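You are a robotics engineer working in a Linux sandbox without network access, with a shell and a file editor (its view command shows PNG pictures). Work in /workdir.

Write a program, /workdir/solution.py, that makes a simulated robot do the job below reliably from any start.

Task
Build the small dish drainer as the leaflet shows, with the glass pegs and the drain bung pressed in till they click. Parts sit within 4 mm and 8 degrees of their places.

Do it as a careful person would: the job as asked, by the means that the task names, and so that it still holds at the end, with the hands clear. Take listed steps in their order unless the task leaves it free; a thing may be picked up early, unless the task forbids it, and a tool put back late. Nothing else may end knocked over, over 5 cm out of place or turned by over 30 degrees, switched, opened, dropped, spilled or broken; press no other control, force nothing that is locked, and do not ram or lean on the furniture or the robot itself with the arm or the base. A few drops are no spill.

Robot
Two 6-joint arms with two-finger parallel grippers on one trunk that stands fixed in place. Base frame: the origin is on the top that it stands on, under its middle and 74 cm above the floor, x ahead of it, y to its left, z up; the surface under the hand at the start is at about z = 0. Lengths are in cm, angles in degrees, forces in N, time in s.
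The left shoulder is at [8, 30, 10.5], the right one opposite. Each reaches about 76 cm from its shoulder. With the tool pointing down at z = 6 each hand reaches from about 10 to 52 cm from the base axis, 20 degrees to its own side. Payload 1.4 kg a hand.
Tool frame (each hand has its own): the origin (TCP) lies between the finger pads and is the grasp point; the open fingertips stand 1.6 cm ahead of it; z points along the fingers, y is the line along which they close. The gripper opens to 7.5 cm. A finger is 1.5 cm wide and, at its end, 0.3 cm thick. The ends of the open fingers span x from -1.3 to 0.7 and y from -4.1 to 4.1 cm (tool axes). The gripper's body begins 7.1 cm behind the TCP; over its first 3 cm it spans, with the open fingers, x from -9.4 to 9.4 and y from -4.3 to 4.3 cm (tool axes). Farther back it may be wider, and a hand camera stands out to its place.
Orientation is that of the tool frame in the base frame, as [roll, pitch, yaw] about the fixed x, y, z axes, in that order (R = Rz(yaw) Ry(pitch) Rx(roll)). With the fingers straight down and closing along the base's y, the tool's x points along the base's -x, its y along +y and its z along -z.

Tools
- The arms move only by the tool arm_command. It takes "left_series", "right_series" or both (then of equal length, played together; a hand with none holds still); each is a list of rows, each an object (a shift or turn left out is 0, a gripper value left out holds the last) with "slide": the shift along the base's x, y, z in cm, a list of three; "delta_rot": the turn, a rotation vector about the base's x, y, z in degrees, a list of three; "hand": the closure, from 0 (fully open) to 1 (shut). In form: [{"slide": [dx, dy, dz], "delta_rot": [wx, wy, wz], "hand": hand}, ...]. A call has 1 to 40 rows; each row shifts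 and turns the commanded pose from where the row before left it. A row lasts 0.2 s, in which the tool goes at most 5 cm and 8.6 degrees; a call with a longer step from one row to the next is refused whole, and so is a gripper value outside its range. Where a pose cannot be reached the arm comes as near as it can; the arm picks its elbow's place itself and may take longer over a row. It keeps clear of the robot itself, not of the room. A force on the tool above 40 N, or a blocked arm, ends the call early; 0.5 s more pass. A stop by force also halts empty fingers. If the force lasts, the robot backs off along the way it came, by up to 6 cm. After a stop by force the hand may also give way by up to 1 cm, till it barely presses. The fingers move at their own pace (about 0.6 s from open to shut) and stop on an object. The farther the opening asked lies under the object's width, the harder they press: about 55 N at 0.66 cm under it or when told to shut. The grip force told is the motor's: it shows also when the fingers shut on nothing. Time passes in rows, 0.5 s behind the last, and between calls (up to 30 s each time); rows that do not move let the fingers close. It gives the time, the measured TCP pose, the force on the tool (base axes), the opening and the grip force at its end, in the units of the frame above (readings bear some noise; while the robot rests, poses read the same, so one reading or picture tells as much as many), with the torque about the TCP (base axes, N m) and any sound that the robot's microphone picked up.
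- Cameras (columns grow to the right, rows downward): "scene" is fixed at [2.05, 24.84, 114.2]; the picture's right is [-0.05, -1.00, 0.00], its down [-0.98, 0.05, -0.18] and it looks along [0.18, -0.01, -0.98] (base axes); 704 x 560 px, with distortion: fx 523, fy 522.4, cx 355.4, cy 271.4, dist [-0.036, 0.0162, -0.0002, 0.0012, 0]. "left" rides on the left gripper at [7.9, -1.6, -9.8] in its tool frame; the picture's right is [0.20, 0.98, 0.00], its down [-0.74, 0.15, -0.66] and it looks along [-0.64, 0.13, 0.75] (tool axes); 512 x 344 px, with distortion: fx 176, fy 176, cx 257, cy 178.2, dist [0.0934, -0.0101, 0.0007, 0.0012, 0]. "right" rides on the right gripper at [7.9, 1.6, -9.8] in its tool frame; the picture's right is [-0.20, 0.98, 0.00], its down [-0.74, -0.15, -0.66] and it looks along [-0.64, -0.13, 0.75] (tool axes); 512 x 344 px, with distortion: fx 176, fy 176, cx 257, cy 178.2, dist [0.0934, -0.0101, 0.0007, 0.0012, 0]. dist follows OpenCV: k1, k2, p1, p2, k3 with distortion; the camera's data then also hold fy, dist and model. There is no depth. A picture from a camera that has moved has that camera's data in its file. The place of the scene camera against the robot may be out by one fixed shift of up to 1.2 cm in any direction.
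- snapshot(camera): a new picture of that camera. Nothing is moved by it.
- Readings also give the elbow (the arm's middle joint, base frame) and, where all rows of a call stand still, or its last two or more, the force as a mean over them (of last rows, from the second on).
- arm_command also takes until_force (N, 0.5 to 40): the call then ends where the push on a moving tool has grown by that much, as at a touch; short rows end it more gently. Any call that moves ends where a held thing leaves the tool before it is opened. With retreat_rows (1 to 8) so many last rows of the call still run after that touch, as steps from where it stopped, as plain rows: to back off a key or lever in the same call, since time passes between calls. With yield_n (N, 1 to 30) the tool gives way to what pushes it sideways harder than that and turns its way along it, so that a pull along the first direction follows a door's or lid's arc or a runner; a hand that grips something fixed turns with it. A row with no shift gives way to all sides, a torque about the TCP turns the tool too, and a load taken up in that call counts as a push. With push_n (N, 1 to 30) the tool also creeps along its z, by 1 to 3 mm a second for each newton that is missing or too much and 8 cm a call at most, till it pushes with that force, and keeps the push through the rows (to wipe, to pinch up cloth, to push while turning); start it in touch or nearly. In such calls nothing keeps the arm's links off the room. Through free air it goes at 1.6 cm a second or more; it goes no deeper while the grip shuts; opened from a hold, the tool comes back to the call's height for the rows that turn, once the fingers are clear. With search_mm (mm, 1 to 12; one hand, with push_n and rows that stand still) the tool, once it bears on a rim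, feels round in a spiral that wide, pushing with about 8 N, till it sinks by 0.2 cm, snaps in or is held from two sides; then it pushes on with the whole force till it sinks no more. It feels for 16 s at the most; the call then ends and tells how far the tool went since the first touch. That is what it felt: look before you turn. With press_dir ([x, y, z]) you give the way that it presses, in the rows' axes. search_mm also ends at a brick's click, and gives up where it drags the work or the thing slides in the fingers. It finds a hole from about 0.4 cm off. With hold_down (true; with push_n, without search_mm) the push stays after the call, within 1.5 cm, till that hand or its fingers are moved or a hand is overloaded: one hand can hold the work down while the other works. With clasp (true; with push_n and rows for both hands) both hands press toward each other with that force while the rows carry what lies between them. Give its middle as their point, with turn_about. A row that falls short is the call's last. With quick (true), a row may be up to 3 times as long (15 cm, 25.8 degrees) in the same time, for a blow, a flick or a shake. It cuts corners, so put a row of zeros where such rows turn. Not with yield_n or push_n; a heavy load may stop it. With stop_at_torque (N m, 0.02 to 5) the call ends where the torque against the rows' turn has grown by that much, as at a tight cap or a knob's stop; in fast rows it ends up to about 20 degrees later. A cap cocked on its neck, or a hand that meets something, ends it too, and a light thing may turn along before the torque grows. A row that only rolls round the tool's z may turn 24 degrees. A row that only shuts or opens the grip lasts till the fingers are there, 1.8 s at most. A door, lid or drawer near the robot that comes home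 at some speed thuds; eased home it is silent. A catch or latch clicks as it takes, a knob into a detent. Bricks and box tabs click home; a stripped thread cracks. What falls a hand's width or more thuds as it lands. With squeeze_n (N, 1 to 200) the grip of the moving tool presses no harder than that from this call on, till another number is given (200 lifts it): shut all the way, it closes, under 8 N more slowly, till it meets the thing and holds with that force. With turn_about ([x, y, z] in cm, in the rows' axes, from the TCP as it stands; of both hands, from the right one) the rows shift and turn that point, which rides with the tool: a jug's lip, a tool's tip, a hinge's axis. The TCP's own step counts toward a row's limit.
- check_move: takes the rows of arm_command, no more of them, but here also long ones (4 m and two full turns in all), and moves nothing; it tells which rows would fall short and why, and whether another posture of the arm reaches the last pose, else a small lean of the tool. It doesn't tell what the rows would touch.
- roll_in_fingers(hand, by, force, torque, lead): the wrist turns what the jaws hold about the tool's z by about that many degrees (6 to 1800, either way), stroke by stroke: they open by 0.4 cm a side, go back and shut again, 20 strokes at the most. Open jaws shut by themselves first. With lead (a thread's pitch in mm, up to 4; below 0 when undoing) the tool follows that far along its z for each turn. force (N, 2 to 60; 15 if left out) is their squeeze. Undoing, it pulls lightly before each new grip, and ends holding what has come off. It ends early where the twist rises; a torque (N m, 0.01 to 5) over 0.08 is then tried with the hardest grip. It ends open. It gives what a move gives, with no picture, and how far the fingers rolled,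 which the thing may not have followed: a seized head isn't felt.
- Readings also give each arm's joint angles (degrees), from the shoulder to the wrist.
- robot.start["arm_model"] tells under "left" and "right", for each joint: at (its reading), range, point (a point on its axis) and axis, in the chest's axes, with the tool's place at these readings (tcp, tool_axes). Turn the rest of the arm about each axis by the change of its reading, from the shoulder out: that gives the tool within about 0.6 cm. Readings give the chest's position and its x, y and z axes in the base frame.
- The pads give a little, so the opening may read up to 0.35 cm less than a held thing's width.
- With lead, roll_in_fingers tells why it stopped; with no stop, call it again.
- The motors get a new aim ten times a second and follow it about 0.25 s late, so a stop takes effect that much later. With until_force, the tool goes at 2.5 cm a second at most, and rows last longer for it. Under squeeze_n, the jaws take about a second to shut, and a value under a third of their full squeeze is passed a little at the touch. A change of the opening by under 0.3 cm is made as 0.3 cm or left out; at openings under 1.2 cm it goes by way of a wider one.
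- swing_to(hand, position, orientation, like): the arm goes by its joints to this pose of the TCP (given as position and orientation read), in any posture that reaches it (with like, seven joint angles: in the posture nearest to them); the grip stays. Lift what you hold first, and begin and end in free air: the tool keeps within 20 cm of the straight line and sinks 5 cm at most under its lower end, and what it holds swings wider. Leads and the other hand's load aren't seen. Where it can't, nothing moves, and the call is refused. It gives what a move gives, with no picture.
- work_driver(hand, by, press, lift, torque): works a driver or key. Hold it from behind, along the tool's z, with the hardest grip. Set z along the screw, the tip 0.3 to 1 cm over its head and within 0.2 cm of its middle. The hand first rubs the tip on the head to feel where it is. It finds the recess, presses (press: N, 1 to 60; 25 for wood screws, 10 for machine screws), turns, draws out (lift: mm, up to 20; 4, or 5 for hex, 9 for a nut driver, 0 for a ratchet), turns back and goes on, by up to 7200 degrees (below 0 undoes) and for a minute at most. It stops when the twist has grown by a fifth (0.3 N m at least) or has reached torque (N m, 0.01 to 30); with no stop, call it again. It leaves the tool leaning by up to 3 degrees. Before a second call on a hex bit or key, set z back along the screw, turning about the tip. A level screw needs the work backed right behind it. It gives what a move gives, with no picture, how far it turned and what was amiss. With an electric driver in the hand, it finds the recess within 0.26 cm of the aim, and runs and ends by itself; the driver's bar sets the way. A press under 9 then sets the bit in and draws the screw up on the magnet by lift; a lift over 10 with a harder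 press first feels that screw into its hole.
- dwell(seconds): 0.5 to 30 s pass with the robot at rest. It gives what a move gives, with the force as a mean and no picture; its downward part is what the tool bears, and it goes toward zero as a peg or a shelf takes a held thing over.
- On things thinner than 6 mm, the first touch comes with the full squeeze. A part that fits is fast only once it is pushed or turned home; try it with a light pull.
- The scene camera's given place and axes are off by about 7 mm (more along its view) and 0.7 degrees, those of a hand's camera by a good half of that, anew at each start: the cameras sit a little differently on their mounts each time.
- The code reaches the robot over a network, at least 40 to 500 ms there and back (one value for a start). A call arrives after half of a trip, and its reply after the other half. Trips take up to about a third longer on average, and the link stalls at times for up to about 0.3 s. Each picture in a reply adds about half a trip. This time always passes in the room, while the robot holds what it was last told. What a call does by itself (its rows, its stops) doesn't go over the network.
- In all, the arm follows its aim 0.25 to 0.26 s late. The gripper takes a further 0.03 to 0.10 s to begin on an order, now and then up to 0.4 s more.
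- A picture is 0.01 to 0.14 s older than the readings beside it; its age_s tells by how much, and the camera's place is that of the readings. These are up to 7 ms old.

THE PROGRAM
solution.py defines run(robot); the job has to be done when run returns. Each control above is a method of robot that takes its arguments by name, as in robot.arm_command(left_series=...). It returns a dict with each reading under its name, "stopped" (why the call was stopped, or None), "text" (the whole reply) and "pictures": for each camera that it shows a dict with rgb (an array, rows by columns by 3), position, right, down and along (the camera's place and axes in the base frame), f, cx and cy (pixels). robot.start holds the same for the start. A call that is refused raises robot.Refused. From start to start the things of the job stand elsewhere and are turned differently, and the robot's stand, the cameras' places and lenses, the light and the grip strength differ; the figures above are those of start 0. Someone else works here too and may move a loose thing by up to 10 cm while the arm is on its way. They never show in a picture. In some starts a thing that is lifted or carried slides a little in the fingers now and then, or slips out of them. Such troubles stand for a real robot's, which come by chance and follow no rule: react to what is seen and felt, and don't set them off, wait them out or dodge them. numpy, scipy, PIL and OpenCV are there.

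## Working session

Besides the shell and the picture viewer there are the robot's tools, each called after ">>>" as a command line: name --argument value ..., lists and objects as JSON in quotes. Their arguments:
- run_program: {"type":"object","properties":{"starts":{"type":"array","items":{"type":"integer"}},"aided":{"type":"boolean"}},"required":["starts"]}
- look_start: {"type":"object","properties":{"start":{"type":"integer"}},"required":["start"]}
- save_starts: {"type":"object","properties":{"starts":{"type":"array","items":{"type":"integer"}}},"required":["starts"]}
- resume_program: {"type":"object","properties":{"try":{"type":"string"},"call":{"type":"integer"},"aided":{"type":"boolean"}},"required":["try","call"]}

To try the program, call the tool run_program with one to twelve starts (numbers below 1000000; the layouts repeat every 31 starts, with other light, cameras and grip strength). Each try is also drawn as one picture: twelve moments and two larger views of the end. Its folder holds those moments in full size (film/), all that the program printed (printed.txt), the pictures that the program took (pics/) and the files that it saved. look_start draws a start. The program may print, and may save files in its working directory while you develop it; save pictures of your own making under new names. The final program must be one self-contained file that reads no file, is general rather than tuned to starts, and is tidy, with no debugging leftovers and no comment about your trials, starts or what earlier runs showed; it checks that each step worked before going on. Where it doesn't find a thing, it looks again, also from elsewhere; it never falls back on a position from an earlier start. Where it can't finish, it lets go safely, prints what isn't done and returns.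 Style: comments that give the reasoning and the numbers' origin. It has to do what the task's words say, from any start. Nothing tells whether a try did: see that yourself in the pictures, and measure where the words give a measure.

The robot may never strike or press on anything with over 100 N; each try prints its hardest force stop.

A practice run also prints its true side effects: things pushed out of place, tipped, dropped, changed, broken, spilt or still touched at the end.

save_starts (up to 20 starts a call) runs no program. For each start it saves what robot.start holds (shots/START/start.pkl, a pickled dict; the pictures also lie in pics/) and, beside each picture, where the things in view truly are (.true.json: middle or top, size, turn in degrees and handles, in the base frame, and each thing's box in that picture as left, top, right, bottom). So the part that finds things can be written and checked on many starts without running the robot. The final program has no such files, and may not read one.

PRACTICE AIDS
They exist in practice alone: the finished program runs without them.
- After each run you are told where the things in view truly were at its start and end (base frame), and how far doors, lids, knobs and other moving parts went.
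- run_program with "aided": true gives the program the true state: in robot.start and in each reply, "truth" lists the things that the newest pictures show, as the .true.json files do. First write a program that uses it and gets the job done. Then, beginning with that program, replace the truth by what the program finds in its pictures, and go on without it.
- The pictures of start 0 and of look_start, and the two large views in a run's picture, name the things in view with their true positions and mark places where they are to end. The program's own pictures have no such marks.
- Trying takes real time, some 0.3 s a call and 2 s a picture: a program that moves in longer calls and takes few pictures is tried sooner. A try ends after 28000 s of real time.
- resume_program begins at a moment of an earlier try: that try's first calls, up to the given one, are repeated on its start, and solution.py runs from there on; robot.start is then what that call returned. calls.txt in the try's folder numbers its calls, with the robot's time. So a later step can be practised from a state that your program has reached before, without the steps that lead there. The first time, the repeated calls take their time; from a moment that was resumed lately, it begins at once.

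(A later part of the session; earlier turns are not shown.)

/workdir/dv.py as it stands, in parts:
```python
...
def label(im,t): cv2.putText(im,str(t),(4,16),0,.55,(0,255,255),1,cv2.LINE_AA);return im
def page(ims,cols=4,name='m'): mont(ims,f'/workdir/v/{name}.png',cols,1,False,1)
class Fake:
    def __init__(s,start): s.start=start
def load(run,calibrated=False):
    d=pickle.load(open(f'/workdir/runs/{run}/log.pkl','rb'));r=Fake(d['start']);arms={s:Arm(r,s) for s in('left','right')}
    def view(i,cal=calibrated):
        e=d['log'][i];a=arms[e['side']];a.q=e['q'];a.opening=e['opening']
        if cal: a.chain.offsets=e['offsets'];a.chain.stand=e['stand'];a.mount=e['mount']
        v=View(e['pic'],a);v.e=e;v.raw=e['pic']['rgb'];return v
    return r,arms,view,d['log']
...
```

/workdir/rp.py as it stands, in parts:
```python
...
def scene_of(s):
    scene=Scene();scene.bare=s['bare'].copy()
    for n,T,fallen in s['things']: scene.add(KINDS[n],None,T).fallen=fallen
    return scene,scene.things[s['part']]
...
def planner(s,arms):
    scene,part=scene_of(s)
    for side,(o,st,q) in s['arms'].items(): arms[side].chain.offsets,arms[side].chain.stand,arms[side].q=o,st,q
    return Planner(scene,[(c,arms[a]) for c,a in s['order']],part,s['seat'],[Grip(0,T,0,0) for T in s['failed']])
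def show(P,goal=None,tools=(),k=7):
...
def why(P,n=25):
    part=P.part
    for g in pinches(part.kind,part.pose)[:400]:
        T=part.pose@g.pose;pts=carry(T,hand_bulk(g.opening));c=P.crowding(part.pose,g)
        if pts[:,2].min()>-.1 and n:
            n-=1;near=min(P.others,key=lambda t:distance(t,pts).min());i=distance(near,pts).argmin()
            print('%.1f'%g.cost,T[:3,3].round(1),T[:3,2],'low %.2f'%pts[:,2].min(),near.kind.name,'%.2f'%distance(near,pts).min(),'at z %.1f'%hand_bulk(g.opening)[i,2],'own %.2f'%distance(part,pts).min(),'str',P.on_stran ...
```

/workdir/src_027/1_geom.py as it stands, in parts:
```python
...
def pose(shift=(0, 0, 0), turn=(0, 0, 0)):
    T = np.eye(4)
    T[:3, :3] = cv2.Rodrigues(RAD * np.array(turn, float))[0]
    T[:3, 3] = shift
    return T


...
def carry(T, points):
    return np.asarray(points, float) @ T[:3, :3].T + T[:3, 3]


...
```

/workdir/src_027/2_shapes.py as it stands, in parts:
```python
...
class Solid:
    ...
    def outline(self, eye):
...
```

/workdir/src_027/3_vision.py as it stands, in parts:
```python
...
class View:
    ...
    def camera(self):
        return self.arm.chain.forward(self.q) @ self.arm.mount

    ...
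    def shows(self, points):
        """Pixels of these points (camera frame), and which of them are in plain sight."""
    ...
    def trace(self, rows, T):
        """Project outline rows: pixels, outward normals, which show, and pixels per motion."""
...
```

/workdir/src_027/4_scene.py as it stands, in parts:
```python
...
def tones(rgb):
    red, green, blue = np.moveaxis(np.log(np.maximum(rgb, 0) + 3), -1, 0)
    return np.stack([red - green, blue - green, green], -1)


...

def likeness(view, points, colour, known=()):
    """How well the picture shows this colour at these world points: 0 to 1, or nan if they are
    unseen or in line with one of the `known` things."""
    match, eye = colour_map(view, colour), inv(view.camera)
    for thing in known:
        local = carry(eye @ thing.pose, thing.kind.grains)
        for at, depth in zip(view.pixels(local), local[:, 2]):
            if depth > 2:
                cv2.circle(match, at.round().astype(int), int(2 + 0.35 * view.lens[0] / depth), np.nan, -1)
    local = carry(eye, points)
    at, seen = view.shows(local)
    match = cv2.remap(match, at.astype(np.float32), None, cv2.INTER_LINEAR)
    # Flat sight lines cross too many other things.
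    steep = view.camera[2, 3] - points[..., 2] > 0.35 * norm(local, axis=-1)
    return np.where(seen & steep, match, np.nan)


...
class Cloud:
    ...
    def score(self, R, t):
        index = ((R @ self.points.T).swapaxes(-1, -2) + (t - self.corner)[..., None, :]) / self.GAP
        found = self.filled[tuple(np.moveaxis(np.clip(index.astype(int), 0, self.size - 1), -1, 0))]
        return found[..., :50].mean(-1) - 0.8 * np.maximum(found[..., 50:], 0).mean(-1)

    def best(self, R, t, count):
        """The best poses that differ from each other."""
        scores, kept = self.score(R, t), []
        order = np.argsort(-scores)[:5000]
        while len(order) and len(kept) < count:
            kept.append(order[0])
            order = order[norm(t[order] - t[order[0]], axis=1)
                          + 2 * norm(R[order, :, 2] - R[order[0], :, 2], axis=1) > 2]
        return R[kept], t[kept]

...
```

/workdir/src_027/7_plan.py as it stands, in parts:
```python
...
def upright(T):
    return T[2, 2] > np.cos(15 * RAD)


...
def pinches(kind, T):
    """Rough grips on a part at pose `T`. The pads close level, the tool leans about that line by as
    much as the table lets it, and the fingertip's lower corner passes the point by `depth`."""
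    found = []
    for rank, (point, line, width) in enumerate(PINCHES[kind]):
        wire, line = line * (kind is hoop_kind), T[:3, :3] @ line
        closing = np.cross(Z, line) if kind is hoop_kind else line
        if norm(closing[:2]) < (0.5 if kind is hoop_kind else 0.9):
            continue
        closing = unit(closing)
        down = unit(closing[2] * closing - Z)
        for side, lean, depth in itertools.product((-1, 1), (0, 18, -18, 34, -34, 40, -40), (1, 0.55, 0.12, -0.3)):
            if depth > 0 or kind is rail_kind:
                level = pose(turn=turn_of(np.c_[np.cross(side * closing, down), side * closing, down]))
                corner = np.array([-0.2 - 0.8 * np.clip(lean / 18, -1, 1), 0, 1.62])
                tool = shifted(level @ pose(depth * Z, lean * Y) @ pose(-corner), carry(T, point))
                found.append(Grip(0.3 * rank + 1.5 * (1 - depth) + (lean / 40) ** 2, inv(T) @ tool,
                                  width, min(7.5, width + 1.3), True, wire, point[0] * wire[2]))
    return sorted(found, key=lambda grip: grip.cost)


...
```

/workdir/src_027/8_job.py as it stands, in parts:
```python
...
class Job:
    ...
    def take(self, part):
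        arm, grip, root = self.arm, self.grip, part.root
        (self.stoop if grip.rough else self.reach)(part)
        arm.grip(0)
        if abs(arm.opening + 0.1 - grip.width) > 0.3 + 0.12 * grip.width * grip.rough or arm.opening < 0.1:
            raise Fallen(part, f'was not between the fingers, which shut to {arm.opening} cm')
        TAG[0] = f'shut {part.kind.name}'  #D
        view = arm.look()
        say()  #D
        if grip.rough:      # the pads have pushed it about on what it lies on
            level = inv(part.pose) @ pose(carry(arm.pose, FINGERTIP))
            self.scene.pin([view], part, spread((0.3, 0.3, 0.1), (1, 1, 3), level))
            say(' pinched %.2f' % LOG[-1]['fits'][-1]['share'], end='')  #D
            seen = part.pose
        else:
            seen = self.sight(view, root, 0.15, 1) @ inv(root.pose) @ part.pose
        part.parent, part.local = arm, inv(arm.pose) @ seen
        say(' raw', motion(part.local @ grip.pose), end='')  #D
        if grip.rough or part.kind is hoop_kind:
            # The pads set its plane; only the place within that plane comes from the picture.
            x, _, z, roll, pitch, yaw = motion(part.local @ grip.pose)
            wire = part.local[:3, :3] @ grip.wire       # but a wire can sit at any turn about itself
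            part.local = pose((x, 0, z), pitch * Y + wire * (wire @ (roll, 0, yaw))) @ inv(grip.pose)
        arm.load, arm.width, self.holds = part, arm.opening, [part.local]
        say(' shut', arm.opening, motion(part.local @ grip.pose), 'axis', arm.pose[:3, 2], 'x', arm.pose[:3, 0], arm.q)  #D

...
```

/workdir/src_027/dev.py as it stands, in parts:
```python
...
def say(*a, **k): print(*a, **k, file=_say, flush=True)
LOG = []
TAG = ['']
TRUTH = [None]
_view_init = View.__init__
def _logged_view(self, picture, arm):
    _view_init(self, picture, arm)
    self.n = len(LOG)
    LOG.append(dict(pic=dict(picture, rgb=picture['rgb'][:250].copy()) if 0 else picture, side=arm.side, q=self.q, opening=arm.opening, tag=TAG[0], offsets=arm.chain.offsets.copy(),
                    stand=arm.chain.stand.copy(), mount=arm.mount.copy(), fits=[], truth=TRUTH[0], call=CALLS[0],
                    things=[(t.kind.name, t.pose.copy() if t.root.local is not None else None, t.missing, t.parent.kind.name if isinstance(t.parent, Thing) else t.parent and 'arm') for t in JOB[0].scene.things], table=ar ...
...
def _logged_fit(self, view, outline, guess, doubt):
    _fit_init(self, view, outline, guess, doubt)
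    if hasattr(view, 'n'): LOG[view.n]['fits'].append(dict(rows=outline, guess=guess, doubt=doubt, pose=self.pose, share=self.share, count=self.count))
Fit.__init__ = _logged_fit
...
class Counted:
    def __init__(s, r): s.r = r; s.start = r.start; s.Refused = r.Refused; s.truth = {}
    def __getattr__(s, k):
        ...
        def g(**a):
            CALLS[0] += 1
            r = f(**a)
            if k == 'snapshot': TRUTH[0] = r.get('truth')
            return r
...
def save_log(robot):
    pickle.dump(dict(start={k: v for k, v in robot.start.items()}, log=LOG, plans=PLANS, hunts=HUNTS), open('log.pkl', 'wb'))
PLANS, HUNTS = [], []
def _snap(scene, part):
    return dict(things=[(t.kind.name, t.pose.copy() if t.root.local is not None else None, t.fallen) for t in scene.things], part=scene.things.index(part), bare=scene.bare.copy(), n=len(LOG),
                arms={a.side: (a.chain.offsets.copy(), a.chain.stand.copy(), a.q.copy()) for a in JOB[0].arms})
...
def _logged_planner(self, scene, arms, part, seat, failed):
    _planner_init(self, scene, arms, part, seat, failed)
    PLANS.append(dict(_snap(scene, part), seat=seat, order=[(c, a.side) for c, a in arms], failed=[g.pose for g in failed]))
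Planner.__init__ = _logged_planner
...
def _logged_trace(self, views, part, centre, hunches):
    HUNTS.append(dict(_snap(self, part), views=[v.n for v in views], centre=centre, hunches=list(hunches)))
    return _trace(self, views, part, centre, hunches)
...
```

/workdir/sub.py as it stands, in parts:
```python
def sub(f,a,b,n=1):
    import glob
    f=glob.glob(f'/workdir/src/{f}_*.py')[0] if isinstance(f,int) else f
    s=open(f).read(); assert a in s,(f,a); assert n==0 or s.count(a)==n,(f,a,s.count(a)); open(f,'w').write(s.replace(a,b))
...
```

```bash
cd /workdir; rm -rf runs/00* runs/01[0-9]_*/log.pkl runs/02[0-2]_*/log.pkl 2>/dev/null; python3 - <<'E'
from sub import *
sub(4,"np.log(np.maximum(rgb, 0) + 3)","np.log(np.maximum(rgb, 0) + np.float32(3))")
sub(4,'''    local = carry(eye, points)
    at, seen = view.shows(local)
    match = cv2.remap(match, at.astype(np.float32), None, cv2.INTER_LINEAR)
    # Flat sight lines cross too many other things.
    steep = view.camera[2, 3] - points[..., 2] > 0.35 * norm(local, axis=-1)
    return np.where(seen & steep, match, np.nan)
''','''    found = []
    for some in batches(points):
        local = carry(eye, some)
        at, seen = view.shows(local)
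        # Flat sight lines cross too many other things.
        seen &= view.camera[2, 3] - some[..., 2] > 0.35 * norm(local, axis=-1)
        found.append(np.where(seen, cv2.remap(match, at.astype(np.float32), None, cv2.INTER_LINEAR), np.nan))
    return np.vstack(found)
''')
sub(4,'''def likeness(view''','''def batches(array, size=100000):
    """Pieces of about that many numbers, so that work on them needs little memory."""
    return np.array_split(array, 1 + array.size // size)


def likeness(view''')
sub(4,'''        scores, kept = self.score(R, t), []
''','''        scores, kept = self.score(R, t), []
''')
sub(4,'''        index = ((R @ self.points.T).swapaxes(-1, -2) + (t - self.corner)[..., None, :]) / self.GAP
        found = self.filled[tuple(np.moveaxis(np.clip(index.astype(int), 0, self.size - 1), -1, 0))]
        return found[..., :50].mean(-1) - 0.8 * np.maximum(found[..., 50:], 0).mean(-1)
''','''        scores, points = [], np.c_[self.points, np.ones(100)].T.astype(np.float32)
        for some in batches(np.concatenate([R, (t - self.corner)[..., None]], -1) / self.GAP, 20000):
            index = np.clip((np.float32(some) @ points).astype(np.int32), 0, self.size[:, None] - 1)
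            found = self.filled[tuple(np.moveaxis(index, -2, 0))]
            scores.append(found[..., :50].mean(-1) - 0.8 * np.maximum(found[..., 50:], 0).mean(-1))
        return np.concatenate(scores)
''')
sub('src/dev.py','''    LOG.append(dict(pic=dict(picture, rgb=picture['rgb'][:250].copy()) if 0 else picture,''','''    _flush(len(LOG) - 16)
    LOG.append(dict(pic=picture,''')
sub('src/dev.py','''    if hasattr(view, 'n'): LOG[view.n]['fits'].append(dict(rows=outline,''','''    if hasattr(view, 'n') and LOG[view.n] and (self.share > .55 or not TAG[0].startswith('search')): LOG[view.n]['fits'].append(dict(rows=outline.astype(np.float32),''')
sub('src/dev.py','''_view_init = View''','''_log = open('log.pkl', 'wb')
def _flush(upto):
    for i in range(upto):
        if LOG[i]:
            pickle.dump(('view', LOG[i]), _log); LOG[i] = None
    _log.flush()
_view_init = View''')
sub('src/dev.py',"s.r = r; s.start = r.start;","pickle.dump(('start', dict(r.start)), _log); s.r = r; s.start = r.start;")
sub('src/dev.py','''    pickle.dump(dict(start={k: v for k, v in robot.start.items()}, log=LOG, plans=PLANS, hunts=HUNTS), open('log.pkl', 'wb'))
PLANS, HUNTS = [], []
''','''    _flush(len(LOG))
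''')
sub('src/dev.py',"    PLANS.append(dict(_snap(scene, part), seat=seat, order=[(c, a.side) for c, a in arms], failed=[g.pose for g in failed]))","    pickle.dump(('plans', dict(_snap(scene, part), seat=seat, order=[(c, a.side) for c, a in arms], failed=[g.pose for g in failed])), _log)")
sub('src/dev.py',"    HUNTS.append(dict(_snap(self, part), views=[v.n for v in views], centre=centre, hunches=list(hunches)))","    pickle.dump(('hunts', dict(_snap(self, part), views=[v.n for v in views], centre=centre, hunches=list(hunches))), _log)")
sub(8,"""            say(' pinched %.2f' % LOG[-1]['fits'][-1]['share'], end='')  #D
""","""            say(' pinched', *['%.2f' % f['share'] for f in LOG[-1]['fits']], end='')  #D
""")
sub('dv.py',"""    d=pickle.load(open(f'/workdir/runs/{run}/log.pkl','rb'));r=Fake""","""    d=read(run);r=Fake""")
sub('dv.py',"def load(run","""@functools.lru_cache(1)
def read(run):
    f=open(f'/workdir/runs/{run}/log.pkl','rb');a=pickle.load(f)
    if isinstance(a,dict): return a
    d=dict(start=a[1],log=[],plans=[],hunts=[])
    try:
        while True:
            k,v=pickle.load(f);d['log' if k=='view' else k].append(v)
    except Exception: return d
def load(run""")
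sub('dv.py',"a.mount=e['mount']\n","a.mount=e['mount'];a.table=e['table']\n")
E
cat >> rp.py <<'E'
def hunt(run,k):
    d=read(run);r,arms,view,L=load(run,True);s=d['hunts'][k];scene,part=scene_of(s)
    views=[view(i) for i in s['views']]
    return scene,part,views,s
def true(run,i,name):
    t=read(run)['log'][i]['truth'];th=t['things'] if isinstance(t,dict) else t
    return [(h['centre'],h['yaw'],h['tilt']) for h in th if name in h['name']]
def plans(run,name):
    d=read(run);r,arms,view,L=load(run,True)
    return [planner(s,arms) for s in d['plans'] if s['things'][s['part']][0]==name and not upright(s['things'][s['part']][1])]
E
cat > t_.py <<'E'
from rp import *
import resource
def rss(): return resource.getrusage(resource.RUSAGE_SELF).ru_maxrss//1024
scene,part,views,s=hunt('027_start124',1)
print('loaded',rss())
t=time.time();f=scene.trace(views,part,s['centre'],s['hunches']);print('trace',rss(),time.time()-t,f[0][:2])
ims=[]
for s in (132,136,153,140,146,154):
    P=plans('027_start%d'%s,'divider')[0];print(s,carry(P.part.pose,P.part.kind.middle),P.part.pose[:3,1],P.part.pose[:3,2]);why(P,5)
    ims.append(label(show(P),s))
page(ims,2)
E
python3 t_.py
```

```text
loaded 286
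trace 436 6.466741323471069 (np.float64(248.13000000000005), np.float64(0.8990066225165563))
132 [26.58  1.96  0.36] [ 0.02 -0.01  1.  ] [-0.31  0.95  0.01]
1.3 [25.3  5.9  1.9] [-0.01 -0.   -1.  ] low 0.26 peg stand 0.00 at z 0.7 own 0.62 str 0 inf inf inf
1.3 [25.4  5.5  1.9] [-0.01 -0.   -1.  ] low 0.26 cup 0.00 at z -5.7 own 0.62 str 0 inf inf inf
1.5 [25.2  6.1  2.1] [-0.11  0.29 -0.95] low 0.25 peg 0.00 at z -7.1 own 0.62 str 0 inf inf inf
1.5 [25.4  5.6  2. ] [ 0.08 -0.3  -0.95] low 0.25 cup 0.00 at z -7.1 own 0.62 str 0 inf inf inf
1.5 [25.5  5.3  2.1] [ 0.08 -0.3  -0.95] low 0.25 cup 0.00 at z -6.6 own 0.62 str 0 inf inf inf
136 [ 19.33 -11.01   0.32] [0. 0. 1.] [ 0.31 -0.95  0.  ]
1.3 [ 20.6 -15.    1.8] [-0. -0. -1.] low 0.22 divider stand 1.73 at z -1.1 own 0.62 str 26 3.9 inf 4.0
1.3 [ 20.5 -14.6   1.8] [-0. -0. -1.] low 0.22 divider stand 3.36 at z -0.2 own 0.62 str 56 8.4 inf 10.3
1.5 [ 20.7 -15.2   2.1] [ 0.09 -0.3  -0.95] low 0.22 divider stand 0.91 at z -2.0 own 0.62 str 16 3.1 inf 3.2
1.5 [ 20.5 -14.7   1.9] [-0.1   0.29 -0.95] low 0.22 divider stand 2.32 at z -0.2 own 0.62 str 34 5.1 inf 5.4
1.5 [ 20.4 -14.3   2.1] [-0.1   0.29 -0.95] low 0.22 divider stand 2.79 at z 1.6 own 0.62 str 75 11.2 inf 12.3
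153 [21.43  5.18  0.33] [-0.01 -0.03  1.  ] [-0.89  0.46  0.  ]
1.3 [17.7  7.1  1.8] [ 0.01  0.03 -1.  ] low 0.15 base 1.48 at z -0.2 own 0.62 str 0 0.4 0.4 1.5
1.3 [18.1  6.9  1.8] [ 0.01  0.03 -1.  ] low 0.15 base 1.08 at z -0.2 own 0.62 str 0 0.4 inf 0.8
1.5 [17.5  7.2  2.1] [-0.26  0.17 -0.95] low 0.15 peg 0.50 at z -7.1 own 0.62 str 0 inf inf inf
1.5 [18.   6.9  2. ] [ 0.29 -0.12 -0.95] low 0.15 base 1.55 at z -0.2 own 0.62 str 0 0.4 0.4 2.0
1.5 [18.3  6.7  2.1] [ 0.29 -0.12 -0.95] low 0.15 base 0.75 at z -1.1 own 0.62 str 0 2.0 inf 2.3
140 [ 35.82 -27.1    0.41] [ 0.04 -0.01  1.  ] [ 1.    0.04 -0.04]
1.3 [ 40.  -26.9   1.8] [-0.    0.01 -1.  ] low 0.13 peg stand 0.00 at z 1.6 own 0.62 str 0 inf inf inf
1.3 [ 39.6 -27.    1.8] [-0.    0.01 -1.  ] low 0.13 peg stand 0.00 at z 1.6 own 0.62 str 0 inf inf inf
1.5 [ 40.2 -26.9   2. ] [ 0.31  0.02 -0.95] low 0.13 peg stand 0.00 at z 1.6 own 0.62 str 0 inf inf inf
1.5 [ 39.7 -27.    1.9] [-0.31 -0.01 -0.95] low 0.13 peg stand 0.00 at z 1.6 own 0.62 str 0 inf inf inf
1.5 [ 39.3 -27.    2. ] [-0.31 -0.01 -0.95] low 0.13 peg stand 0.00 at z 1.6 own 0.62 str 0 inf inf inf
146 [ 19.18 -17.15   2.45] [ 0.95 -0.3   0.01] [-0.3  -0.95 -0.  ]
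0.3 [ 17.9 -21.1   4.3] [ 0.01 -0.   -1.  ] low 2.65 shoulder 0.87 at z -7.1 own 0.65 str 98 15.9 inf 15.9
0.3 [ 18.  -20.7   4.3] [ 0.01 -0.   -1.  ] low 2.65 shoulder 0.99 at z -7.1 own 0.65 str 31 4.8 inf inf
0.5 [ 17.8 -21.3   4.5] [-0.08 -0.3  -0.95] low 2.65 shoulder 1.57 at z -7.1 own 0.65 str 104 15.6 inf 15.6
0.5 [ 18.  -20.9   4.4] [ 0.1   0.29 -0.95] low 2.65 shoulder 0.46 at z -7.1 own 0.65 str 50 13.4 inf 13.4
0.5 [ 18.1 -20.5   4.5] [ 0.1   0.29 -0.95] low 2.65 shoulder 0.58 at z -7.1 own 0.65 str 10 6.5 inf 9.0
154 [37.53 23.85  2.94] [0.02 0.02 1.  ] [-0.99 -0.17  0.02]
0.0 [33.4 23.2  3.7] [ 0.   -0.02 -1.  ] low 1.98 cup 0.00 at z -0.2 own 0.62 str 0 inf inf inf
0.0 [33.8 23.2  3.7] [ 0.   -0.02 -1.  ] low 1.98 cup 0.00 at z -0.2 own 0.62 str 0 inf inf inf
0.2 [33.2 23.1  3.9] [-0.3  -0.07 -0.95] low 1.98 cup 0.00 at z 0.7 own 0.62 str 0 inf inf inf
0.2 [33.7 23.2  3.8] [ 0.31  0.03 -0.95] low 1.98 cup 0.00 at z -0.2 own 0.62 str 0 inf inf inf
0.2 [34.1 23.3  3.9] [ 0.31  0.03 -0.95] low 1.98 cup 0.00 at z -0.2 own 0.62 str 0 inf inf inf
```

View /workdir/v/m.png

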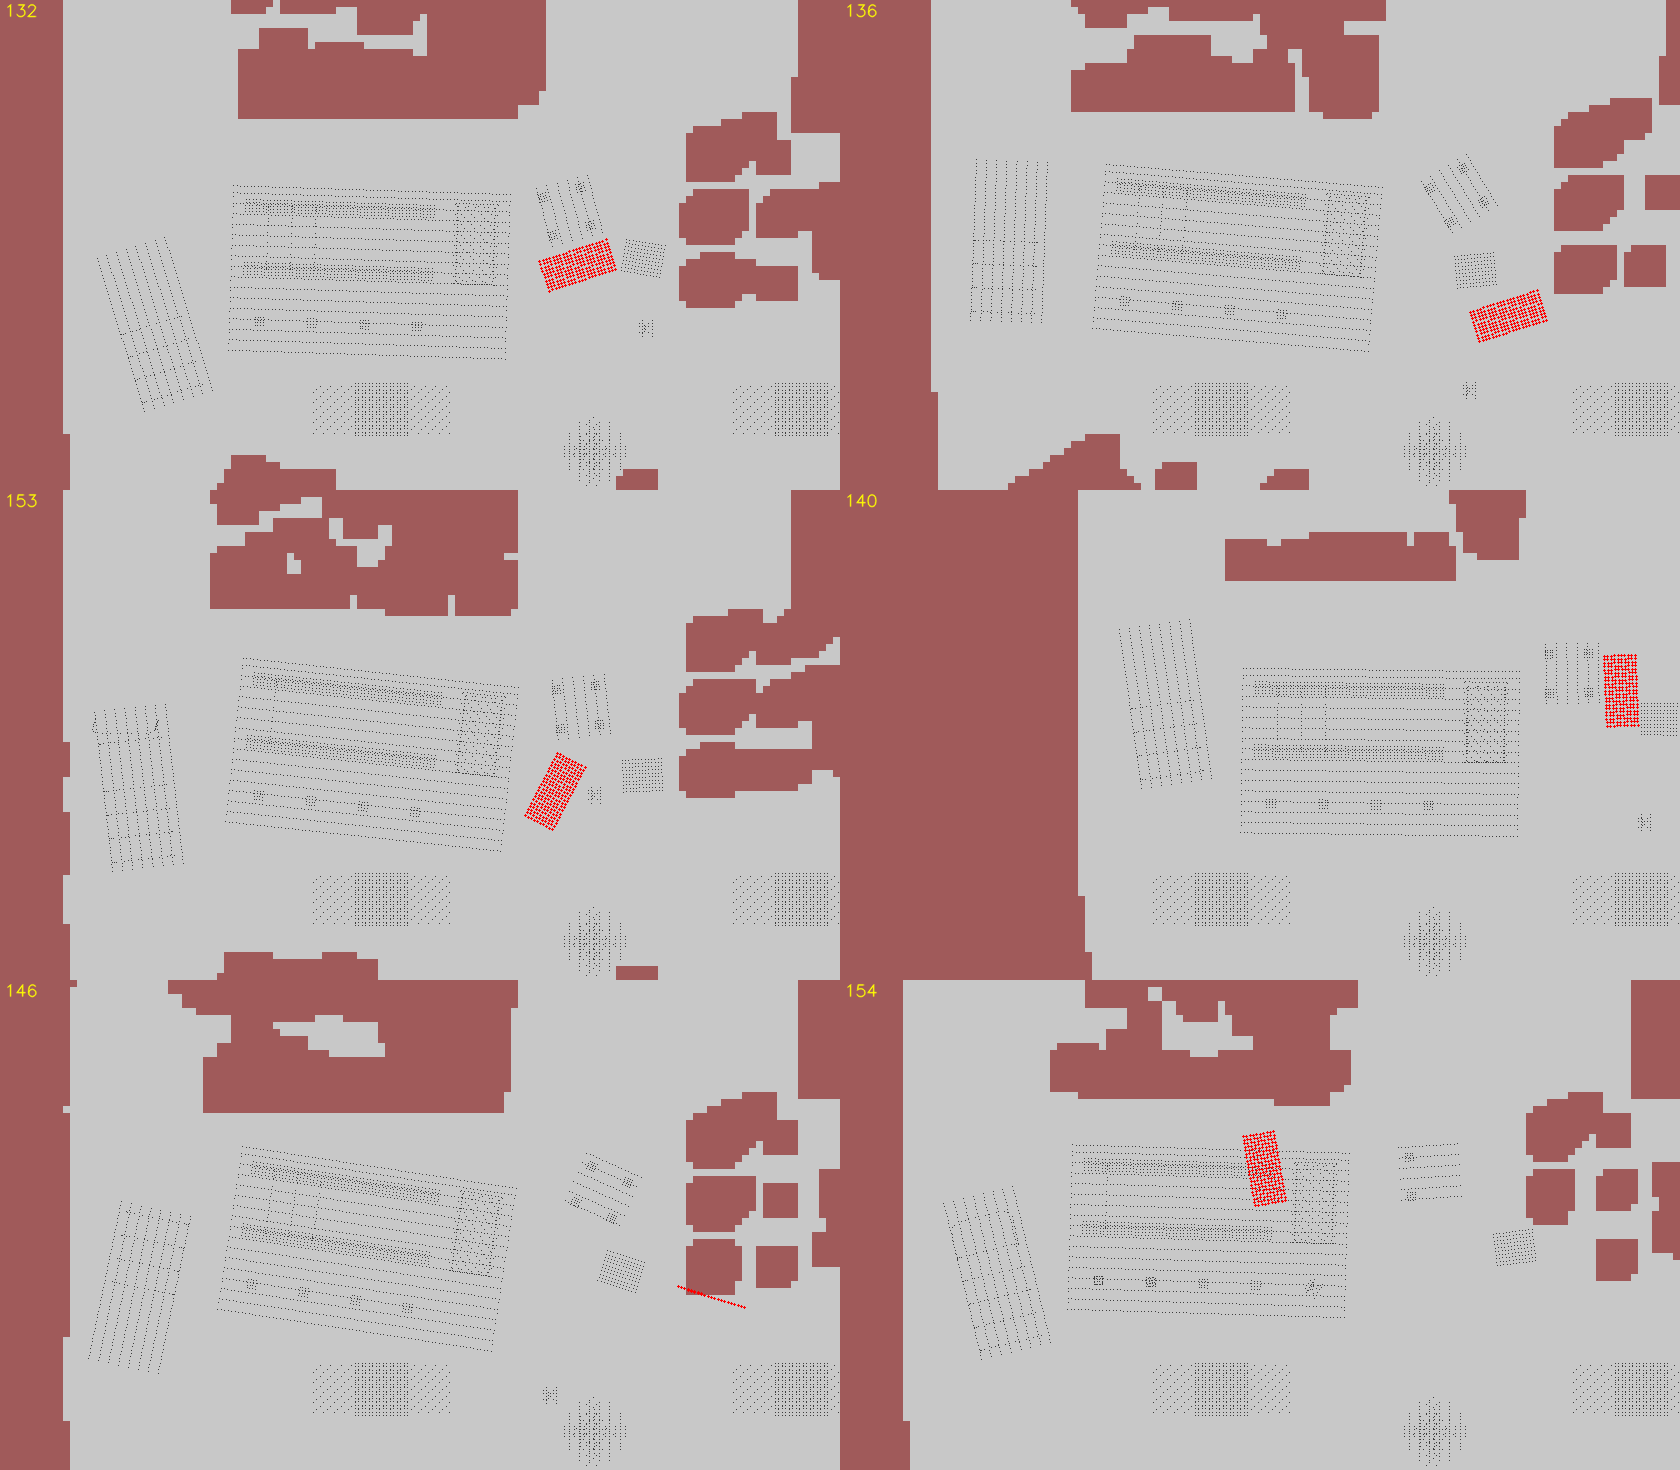

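```bash
cd /workdir && wc -l src/*.py && cat src/7_plan.py
```

```text
   114 src/1_geom.py
   322 src/2_shapes.py
   179 src/3_vision.py
   364 src/4_scene.py
   173 src/5_arm.py
    70 src/6_calib.py
   327 src/7_plan.py
   715 src/8_job.py
    72 src/dev.py
  2336 total


# ---------------------------------------------------------------------------------------------
# How each kind of part is taken and seated
# ---------------------------------------------------------------------------------------------

@functools.cache
def hand_bulk(opening):
    """Points about 1 cm apart over the fingers and the underside of the body and camera."""
    points = list(sheet(9.6, 4.3, -7.1, 1.2))
    for z in np.linspace(1.6, -6.6, 10):
        far = np.interp(-z, (-1.6, -0.8, 3.5, 6.6), (-1.0, -1.2, -5.1, -9.0))
        thick = np.interp(-z, (-1.6, 1.4, 5.3), (0.3, 0.8, 2.5))
        points += itertools.product(np.linspace(0.6, far, 3 + int(-far)),
                                    np.outer((-1, 1), (opening / 2, opening / 2 + thick)).flat, [z])
    return np.array(points)


class Grip:
    """A tool `pose` in a part's frame, the `width` between the pads there, and the `opening` on
    the way in and out. A `rough` grip is made on a fallen part, wherever that can be reached; it
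    may be on a straight `wire`, which runs in that direction, and on the `leg` at that x."""

    def __init__(self, cost, pose, width, opening, rough=False, wire=0 * Z, leg=0):
        self.cost, self.pose, self.width, self.opening = cost, pose, width, opening
        self.rough, self.wire, self.leg = rough, wire, leg

    def way(self, tool):
        """The direction in which the open fingers leave."""
        return -tool[:3, 2] if self.rough else Z


def grips(width, opening, height, yaws, leans, slides=(0,), pad=(0, 0, 0)):
    """The tool's point `pad` comes to lie at `height`, slid toward the camera's side, and the tool
    leans about it. A push on a leaning tool drives the part sideways, so the cost grows with the
    square of the lean."""
    return [Grip((lean / 14) ** 2 + (lean > 0) / 5 + abs(slide - slides[0]),
                 pose(height * Z) @ facing(yaw) @ pose(slide * X, lean * Y) @ pose(-np.array(pad)),
                 width, opening) for yaw, lean, slide in itertools.product(yaws, leans, slides)]


class Handling:
    """A part's `grips`, and the `lift` that frees it from where it stands. Over its seat it meets
    the rim at height `entry` and is guided from `inside` down. It is home when it looks less than
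    `proud` high or, without that, when it clicks. A `stiff` part can be rubbed over the rim till it
    drops in."""

    def __init__(self, grips, lift, entry, inside, proud=-np.inf, stiff=False):
        self.grips, self.lift = sorted(grips, key=lambda grip: grip.cost), lift
        self.entry, self.inside, self.proud, self.stiff = entry, inside, proud, stiff
        self.clicks = proud < 0


ROUND = range(0, 360, 20)
LEANS = (0, -6, -12, -18, -25, -32, -40, -50, 10, 20)     # below 0 is outward, which eases the wrist
HANDLING = {
    rail_kind: Handling(grips(2.2, 3.4, 0.45, (0, 180), (0, 10, -10, 20, -20), (0, 2, -2, 4, -4), 1.6 * Z),
                        2.5, 1.5, 0.8, 0.35, stiff=True),
    # A hoop held by its bar would roll; its bent shoulder lies flat between the pads.
    hoop_kind: Handling(grips(0.5, 2.2, 8.66, (0, 180), LEANS, [4.06], (-0.55, 0, -0.55)),
                        3.2, 1.65, 0.85, 0.7),
    cup_kind: Handling(grips(5.6, 7.3, 6.2, (90, 270), LEANS, (0, 1.5, -1.5)),
                       2.0, 1.15, 0.6, 0.45, stiff=True),
    divider_kind: Handling(grips(0.4, 2.6, 8.7, (0, 180), LEANS, pad=0.5 * Z),
                           2.4, 8.15, 6.5, 0.45),
    peg_kind: Handling(grips(1.4, 3.2, 9.0, ROUND, LEANS, pad=0.4 * Z),
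                       1.8, 1.3, 0.85),
    # Opened less wide than the bung's flange, the fingertips cannot get down beside it.
    bung_kind: Handling(grips(1.4, 2.4, 1.55, ROUND, (0, -10, 10, -20), pad=1.6 * Z)
                        + grips(1.4, 2.4, 1.7, ROUND, (-30, -40), pad=1.6 * Z),
                        2.0, 0.8, 0.55, stiff=True)}

# Where a fallen part can be pinched, the best first: a point, the line along which the pads close
# (for the hoop, that of its wire), and the width.
PINCHES = {
    rail_kind: [((x, 0, 0.9), *across) for x in (0, 3, -3, 6, -6) for across in ((Y, 2.2), (Z, 1.8))],
    hoop_kind: [((x, 0, z), Z, 0.5) for z in (4.5, 6, 3, 1.5) for x in (-LEG, LEG)]
    + [((x, 0, BAR), X, 0.5) for x in (0, -2, 2)],
    cup_kind: [((0, y, z), X, 5.6) for y, z in ((0, 5), (-3.5, 6), (3.5, 6), (0, 1.5))]
    + [((x, y, 7.2), Y, 0.3) for x in (0, -1, 1) for y in (-5.35, 5.35)]
    + [((x, y, 7.2), X, 0.3) for x in (-2.65, 2.65) for y in (-3, 3)],
    divider_kind: [((x, 0, z), *across) for z in (9.2, 7.5, 5, 2)
                   for x, across in ((0, (X, 4.85)), (-1.2, (Y, 0.4)), (1.2, (Y, 0.4)))],
    peg_kind: [((0, 0, z), Y, 1.5) for z in (8.5, 7, 5.5, 3)],
    bung_kind: [((0, 0, 1.1), Y, 2.75)]}

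# The turns (about a level axis) with which a part can be let go on the table, the best first.
# After the first group it stands or topples upright; after the second it lies ready to be righted.
# The slender parts would not stay standing, so they go from a slanted pinch into their seats.
POSTURES = {
    rail_kind: ([0 * X, 30 * X, -30 * X, 38 * X, -38 * X], [90 * X]),
    hoop_kind: ([], [90 * X, -90 * X]),
    cup_kind: ([0 * X], [90 * X, -90 * X, 90 * Y, -90 * Y]),
    divider_kind: ([], [90 * X, -90 * X]),
    peg_kind: ([], [90 * Y, -90 * Y]),
    bung_kind: ([0 * Y, -15 * Y, -27 * Y], [-61 * Y, -119 * Y])}


def upright(T):
    return T[2, 2] > np.cos(15 * RAD)


def resting(kind, turn):
    """The pose of a part that touches the table, turned so, with its middle over the origin."""
    T = pose(turn=turn) @ pose(-kind.middle)
    surface = np.vstack(SOLIDS[kind].pieces) if kind in SOLIDS else mirrored((4.8, WIRE, 0), (4.8, WIRE, 9.4))
    return shifted(T, -carry(T, surface)[:, 2].min() * Z)


def pinches(kind, T):
    """Rough grips on a part at pose `T`. The pads close level, the tool leans about that line by as
    much as the table lets it, and the fingertip's lower corner passes the point by `depth`."""
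    found = []
    for rank, (point, line, width) in enumerate(PINCHES[kind]):
        wire, line = line * (kind is hoop_kind), T[:3, :3] @ line
        closing = np.cross(Z, line) if kind is hoop_kind else line
        if norm(closing[:2]) < (0.5 if kind is hoop_kind else 0.9):
            continue
        closing = unit(closing)
        down = unit(closing[2] * closing - Z)
        for side, lean, depth in itertools.product((-1, 1), (0, 18, -18, 34, -34, 40, -40), (1, 0.55, 0.12, -0.3)):
            if depth > 0 or kind is rail_kind:
                level = pose(turn=turn_of(np.c_[np.cross(side * closing, down), side * closing, down]))
                corner = np.array([-0.2 - 0.8 * np.clip(lean / 18, -1, 1), 0, 1.62])
                tool = shifted(level @ pose(depth * Z, lean * Y) @ pose(-corner), carry(T, point))
                found.append(Grip(0.3 * rank + 1.5 * (1 - depth) + (lean / 40) ** 2, inv(T) @ tool,
                                  width, min(7.5, width + 1.3), True, wire, point[0] * wire[2]))
    return sorted(found, key=lambda grip: grip.cost)


class Aim:
    """Where a seat may lie beside its pictured place (tray axes), which is mostly good to `doubt`.
    A part finds its way in from about 0.13 cm, and each miss makes its spot less likely."""
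    SPOTS = sheet(0.8, 0.8, 0, 0.04)

    def __init__(self, doubt):
        self.odds, self.drift = (1 + (norm(self.SPOTS, axis=1) / doubt) ** 2) ** -2, np.zeros(3)

    def missed(self, offset, stop=None):
        """The divider also tells what stopped it: the cup's rim (x) or the ribs inside (y)."""
        self.drift += 0.3 * (offset - self.drift - self.best) * (1, 1, 0)
        x, y, _ = np.exp(-((self.SPOTS - offset) / 0.13) ** 2).T
        self.odds *= {None: 1 - 0.7 * x * y, 'rim': 1 - 0.55 * x - 0.25 * x ** 0.4 * y,
                      'ribs': (0.2 + x ** 0.3) * (1 - 0.75 * y ** 1.5)}[stop]

    @property
    def best(self):
        """The likeliest spot, less the arm's drift so far."""
        return self.SPOTS[self.odds.argmax()] - self.drift


class Planner:
    """Chooses the arm, the grip and the pose in which a part is let go. `arms` come with a cost,
    the working one first. Grips that have `failed` on this part count against themselves."""

    def __init__(self, scene, arms, part, seat, failed):
        self.scene, self.arms, self.part, self.failed = scene, arms, part, failed
        self.goals = [seat @ flat(0, 0, yaw) for yaw in range(0, 360, max(20, part.kind.repeat))]
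        self.others = [thing for thing in scene.placed() if thing is not part and not thing.missing]
        self.strange, self.known = scene.strange_ground(), {}

    def room(self, points):
        """From each point to the nearest other thing; distant things are not worked out."""
        middle = points.mean(0)
        reach = norm(points - middle, axis=1).max() + 3
        return np.min([np.full(len(points), 3.0)] + [distance(thing, points) for thing in self.others
                                                     if distance(thing, middle) < reach], axis=0)

    def on_strange_ground(self, points):
        return self.strange[self.scene.cells(points[points[:, 2] < TALLEST])].sum()

    def crowding(self, place, grip):
        """What speaks against the hand's being where it holds the part so at `place`."""
        T, bulk = place @ grip.pose, hand_bulk(grip.opening)
        points = carry(T, bulk)
        if points[:, 2].min() < 0 or T[2, 2] > -0.5:
            return np.inf
        room = np.minimum(self.room(points), self.room(points + 2 * grip.way(T)))
        if grip.rough:      # these fingertips have to come close to whatever the part lies on
            own = distance(Thing(self.part.kind, None, place), points)
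            room = np.minimum(room, points[:, 2]) * (own > 0)
            room += (room > 0.02) * np.clip(bulk[:, 2] / 2 + 0.1, 0, 0.8)
        return np.inf if room.min() <= 0.1 else 8 * max(0, 1 - room.min()) + 0.15 * self.on_strange_ground(points)

    @staticmethod
    def key(arm, T):
        return arm, (T.round(3) + 0).tobytes()

    def strain(self, arm, place, grip, rise):
        """What speaks against holding the part so at `place` and `rise` above it."""
        T = place @ grip.pose
        if self.key(arm, T) not in self.known:
            inward = T[:3, 2] @ unit((arm.shoulder - T[:3, 3]) * (1, 1, 0))
            cost = self.crowding(place, grip) if inward < 0.6 else np.inf
            if cost < np.inf:
                q, miss = arm.chain.solve(T)
                tilt = arm.chain.solve(shifted(T, rise * Z), q, inv(grip.pose)[:3, 3])[1]
                cost += (q[5] / 90) ** 4 + 6 * tilt if miss < 0.05 and tilt < 1.2 else np.inf
            self.known[self.key(arm, T)] = cost
        return self.known[self.key(arm, T)]

    def choose(self, grips, finish, limit=np.inf):
        """The best arm, grip and goal, or None. `finish` gives the best goal for an arm and a grip,
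        and its cost, provided that this is below a bound."""
        part = self.part
        while True:
            best = (limit,)
            for (extra, arm), grip in itertools.product(self.arms, grips):
                cost = extra + grip.cost + 0.7 * sum(np.allclose(old.pose, grip.pose, atol=0.15) for old in self.failed)
                if cost < best[0]:
                    cost += self.strain(arm, part.pose, grip, HANDLING[part.kind].lift)
                if cost < best[0]:
                    rest, goal = finish(arm, grip, best[0] - cost)
                    if cost + rest < best[0]:
                        best = cost + rest, arm, grip, goal
            if len(best) == 1:
                return None
            _, arm, grip, goal = best
            # The working arm would fold away for the other one, so it does not count against that.
            bar = 'would meet' if arm is self.arms[0][1] else "would meet the robot's body"
            barred = [T for T in (part.pose @ grip.pose, goal @ grip.pose) if bar in arm.obstacles(T)]
            if not barred:
                say(' plan %.1f' % best[0], arm.side, 'grip %.1f' % grip.cost, 'axis', (part.pose @ grip.pose)[:3, 2], 'to', goal[:3, 3], goal[:3, 2], (goal @ grip.pose)[:3, 2]) if grip.rough else 0  #D
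                return arm, grip, goal
            say(' BARRED', arm.side, barred[0][:3, 3], barred[0][:3, 2])  #D
            self.known.update((self.key(arm, T), np.inf) for T in barred)

    def perches(self):
        """Both legs of a hoop hardly find their holes from a pinch on one. So just that leg goes in,
        and the other is swung clear of the rails onto the floor; the hoop can then be taken as usual."""
        found, grains = {-LEG: [], LEG: []}, hoop_kind.grains
        for leg, goal, yaw in itertools.product(found, self.goals, range(40, 340, 20)):
            T = goal @ flat(leg, 0, yaw) @ flat(-leg, 0)
            if (self.room(carry(T, grains[grains[:, 0] != leg] + 0.9 * Z)).min() > 0.8
                    and self.room(carry(T, [-leg * X])).min() < 0.1):
                found[leg].append(T)
        return found

    def seating(self, arm, grip, *_):
        """The cost and the goal of the way round that suits the seat best. From under a slanted
        hand, the camera would see the tray too flat."""
        rise = HANDLING[self.part.kind].entry + 0.5
        return min(((self.strain(arm, goal, grip, rise) + 6 * ((goal @ grip.pose)[2, 0] < -0.4), goal)
                    for goal in (self.perches[grip.leg] if grip.leg else self.goals)),
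                   key=lambda option: option[0], default=(np.inf, None))

    def to_seat(self):
        kind = self.part.kind
        if upright(self.part.pose):
            return self.choose(HANDLING[kind].grips, self.seating)
        return None if POSTURES[kind][0] else self.choose(pinches(kind, self.part.pose), self.seating, 12)

    def spots(self, arms):
        """Places on the bare table that these arms reach, with a cost for being cramped."""
        ground = self.scene.GROUND
        taken = (self.strange > 0) | (self.room(ground.reshape(-1, 3) + 0.5 * Z) < 1).reshape(self.strange.shape)
        cost = 10 / np.clip(cv2.distanceTransform(np.uint8(~taken), cv2.DIST_L2, 3), 0.1, 8)
        cost[ground[..., 0] < 2] = np.inf       # the robot stands at the table's edge
        for _, arm in self.arms:                # a hand keeps away from the other arm's shoulder
            cost += 9 * (norm((ground - arm.shoulder)[..., :2], axis=-1) < 24)
        for arm in arms:
            cost += np.maximum(abs(norm((ground - arm.shoulder)[..., :2], axis=-1) - 35) - 7, 0) / 4
        spots = []
        while len(spots) < 10 and cost.min() < 7:
            spots.append((cost.min(), ground.reshape(-1, 3)[cost.argmin()]))
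            cost[norm(ground - spots[-1][1], axis=-1) < 7] = np.inf
        return spots

    def to_table(self):
        """Onto the bare table: upright if that can be done, or else lying so that it can."""
        part, kind = self.part, self.part.kind
        nearest = min((arm for _, arm in self.arms), key=lambda arm: norm(arm.shoulder - self.goals[0][:3, 3]))
        spots = {arm: self.spots({arm, nearest}) for _, arm in self.arms}
        standing, lying = ([resting(kind, turn) for turn in turns] for turns in POSTURES[kind])

        def above_table(T, grip):
            tool = T @ grip.pose
            return tool[2, 2] < -0.5 and carry(tool, hand_bulk(grip.opening))[:, 2].min() > 0

        def rights(grip):
            if standing:
                return any(above_table(T, grip) for T in standing)
            return self.seating(nearest, grip)[0] < 5

        @functools.cache
        def options(arm, lies):
            """Goals with their cost, which includes that of the next grip on the part."""
            found = []
            for rank, T in enumerate(lying if lies else standing):
                after, nexts = (T, [grip for grip in pinches(kind, T) if above_table(T, grip) and rights(grip)]
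                                ) if lies else (standing[0], HANDLING[kind].grips)
                for (cost, spot), yaw in itertools.product(spots[arm], range(0, 360, 30)):
                    frame = flat(*spot[:2], yaw)
                    points = carry(frame @ T, kind.grains[::7])
                    if nexts and self.room(points).min() > 1.5 and not self.on_strange_ground(points):
                        found.append((cost + 0.5 * rank * (not lies), frame @ T, frame @ after, nexts[:8], T))
            return sorted(found, key=lambda option: option[0])

        def finish(arm, grip, bound, lies):
            best = (bound, None)
            allowed = [T for T in (lying if lies else standing) if above_table(T, grip)]
            for cost, goal, after, nexts, T in options(arm, lies) if allowed else ():
                if cost + 0.5 < best[0] and any(T is ok for ok in allowed):
                    cost += self.strain(arm, goal, grip, 3)
                    if cost + 0.5 < best[0]:
                        cost += min(grip.cost + self.strain(nearest, after, grip, 3) for grip in nexts)
                        best = min(best, (cost, goal), key=lambda option: option[0])
            return (np.inf, None) if best[1] is None else best

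        grips = HANDLING[kind].grips if upright(part.pose) else pinches(kind, part.pose)
        return (self.choose(grips, functools.partial(finish, lies=False), 16)
                or self.choose(grips, functools.partial(finish, lies=True), 30))

    def way_out(self, grip):
        """The shifts that free the part: straight up, or first sideways from under something."""
        part = self.part
        points = np.vstack([carry(part.pose, part.kind.grains[::3]),
                            carry(part.pose @ grip.pose, hand_bulk(grip.width))[::2]])

        def snags(slide):
            steps = [0.8 * Z + share * slide for share in np.linspace(0, 1, 1 + int(2 * norm(slide)))]
            steps += [steps[-1] + up * Z for up in np.arange(0.5, 12, 0.5)]
            return sum((self.room(points + step) < 0.3).any() for step in steps) + 0.2 * norm(slide)

        slide = min([0 * X] + [length * way for length in (3, 6, 10) for way in spokes(12)], key=snags)
        return [0.8 * Z, slide, 4 * Z]
```

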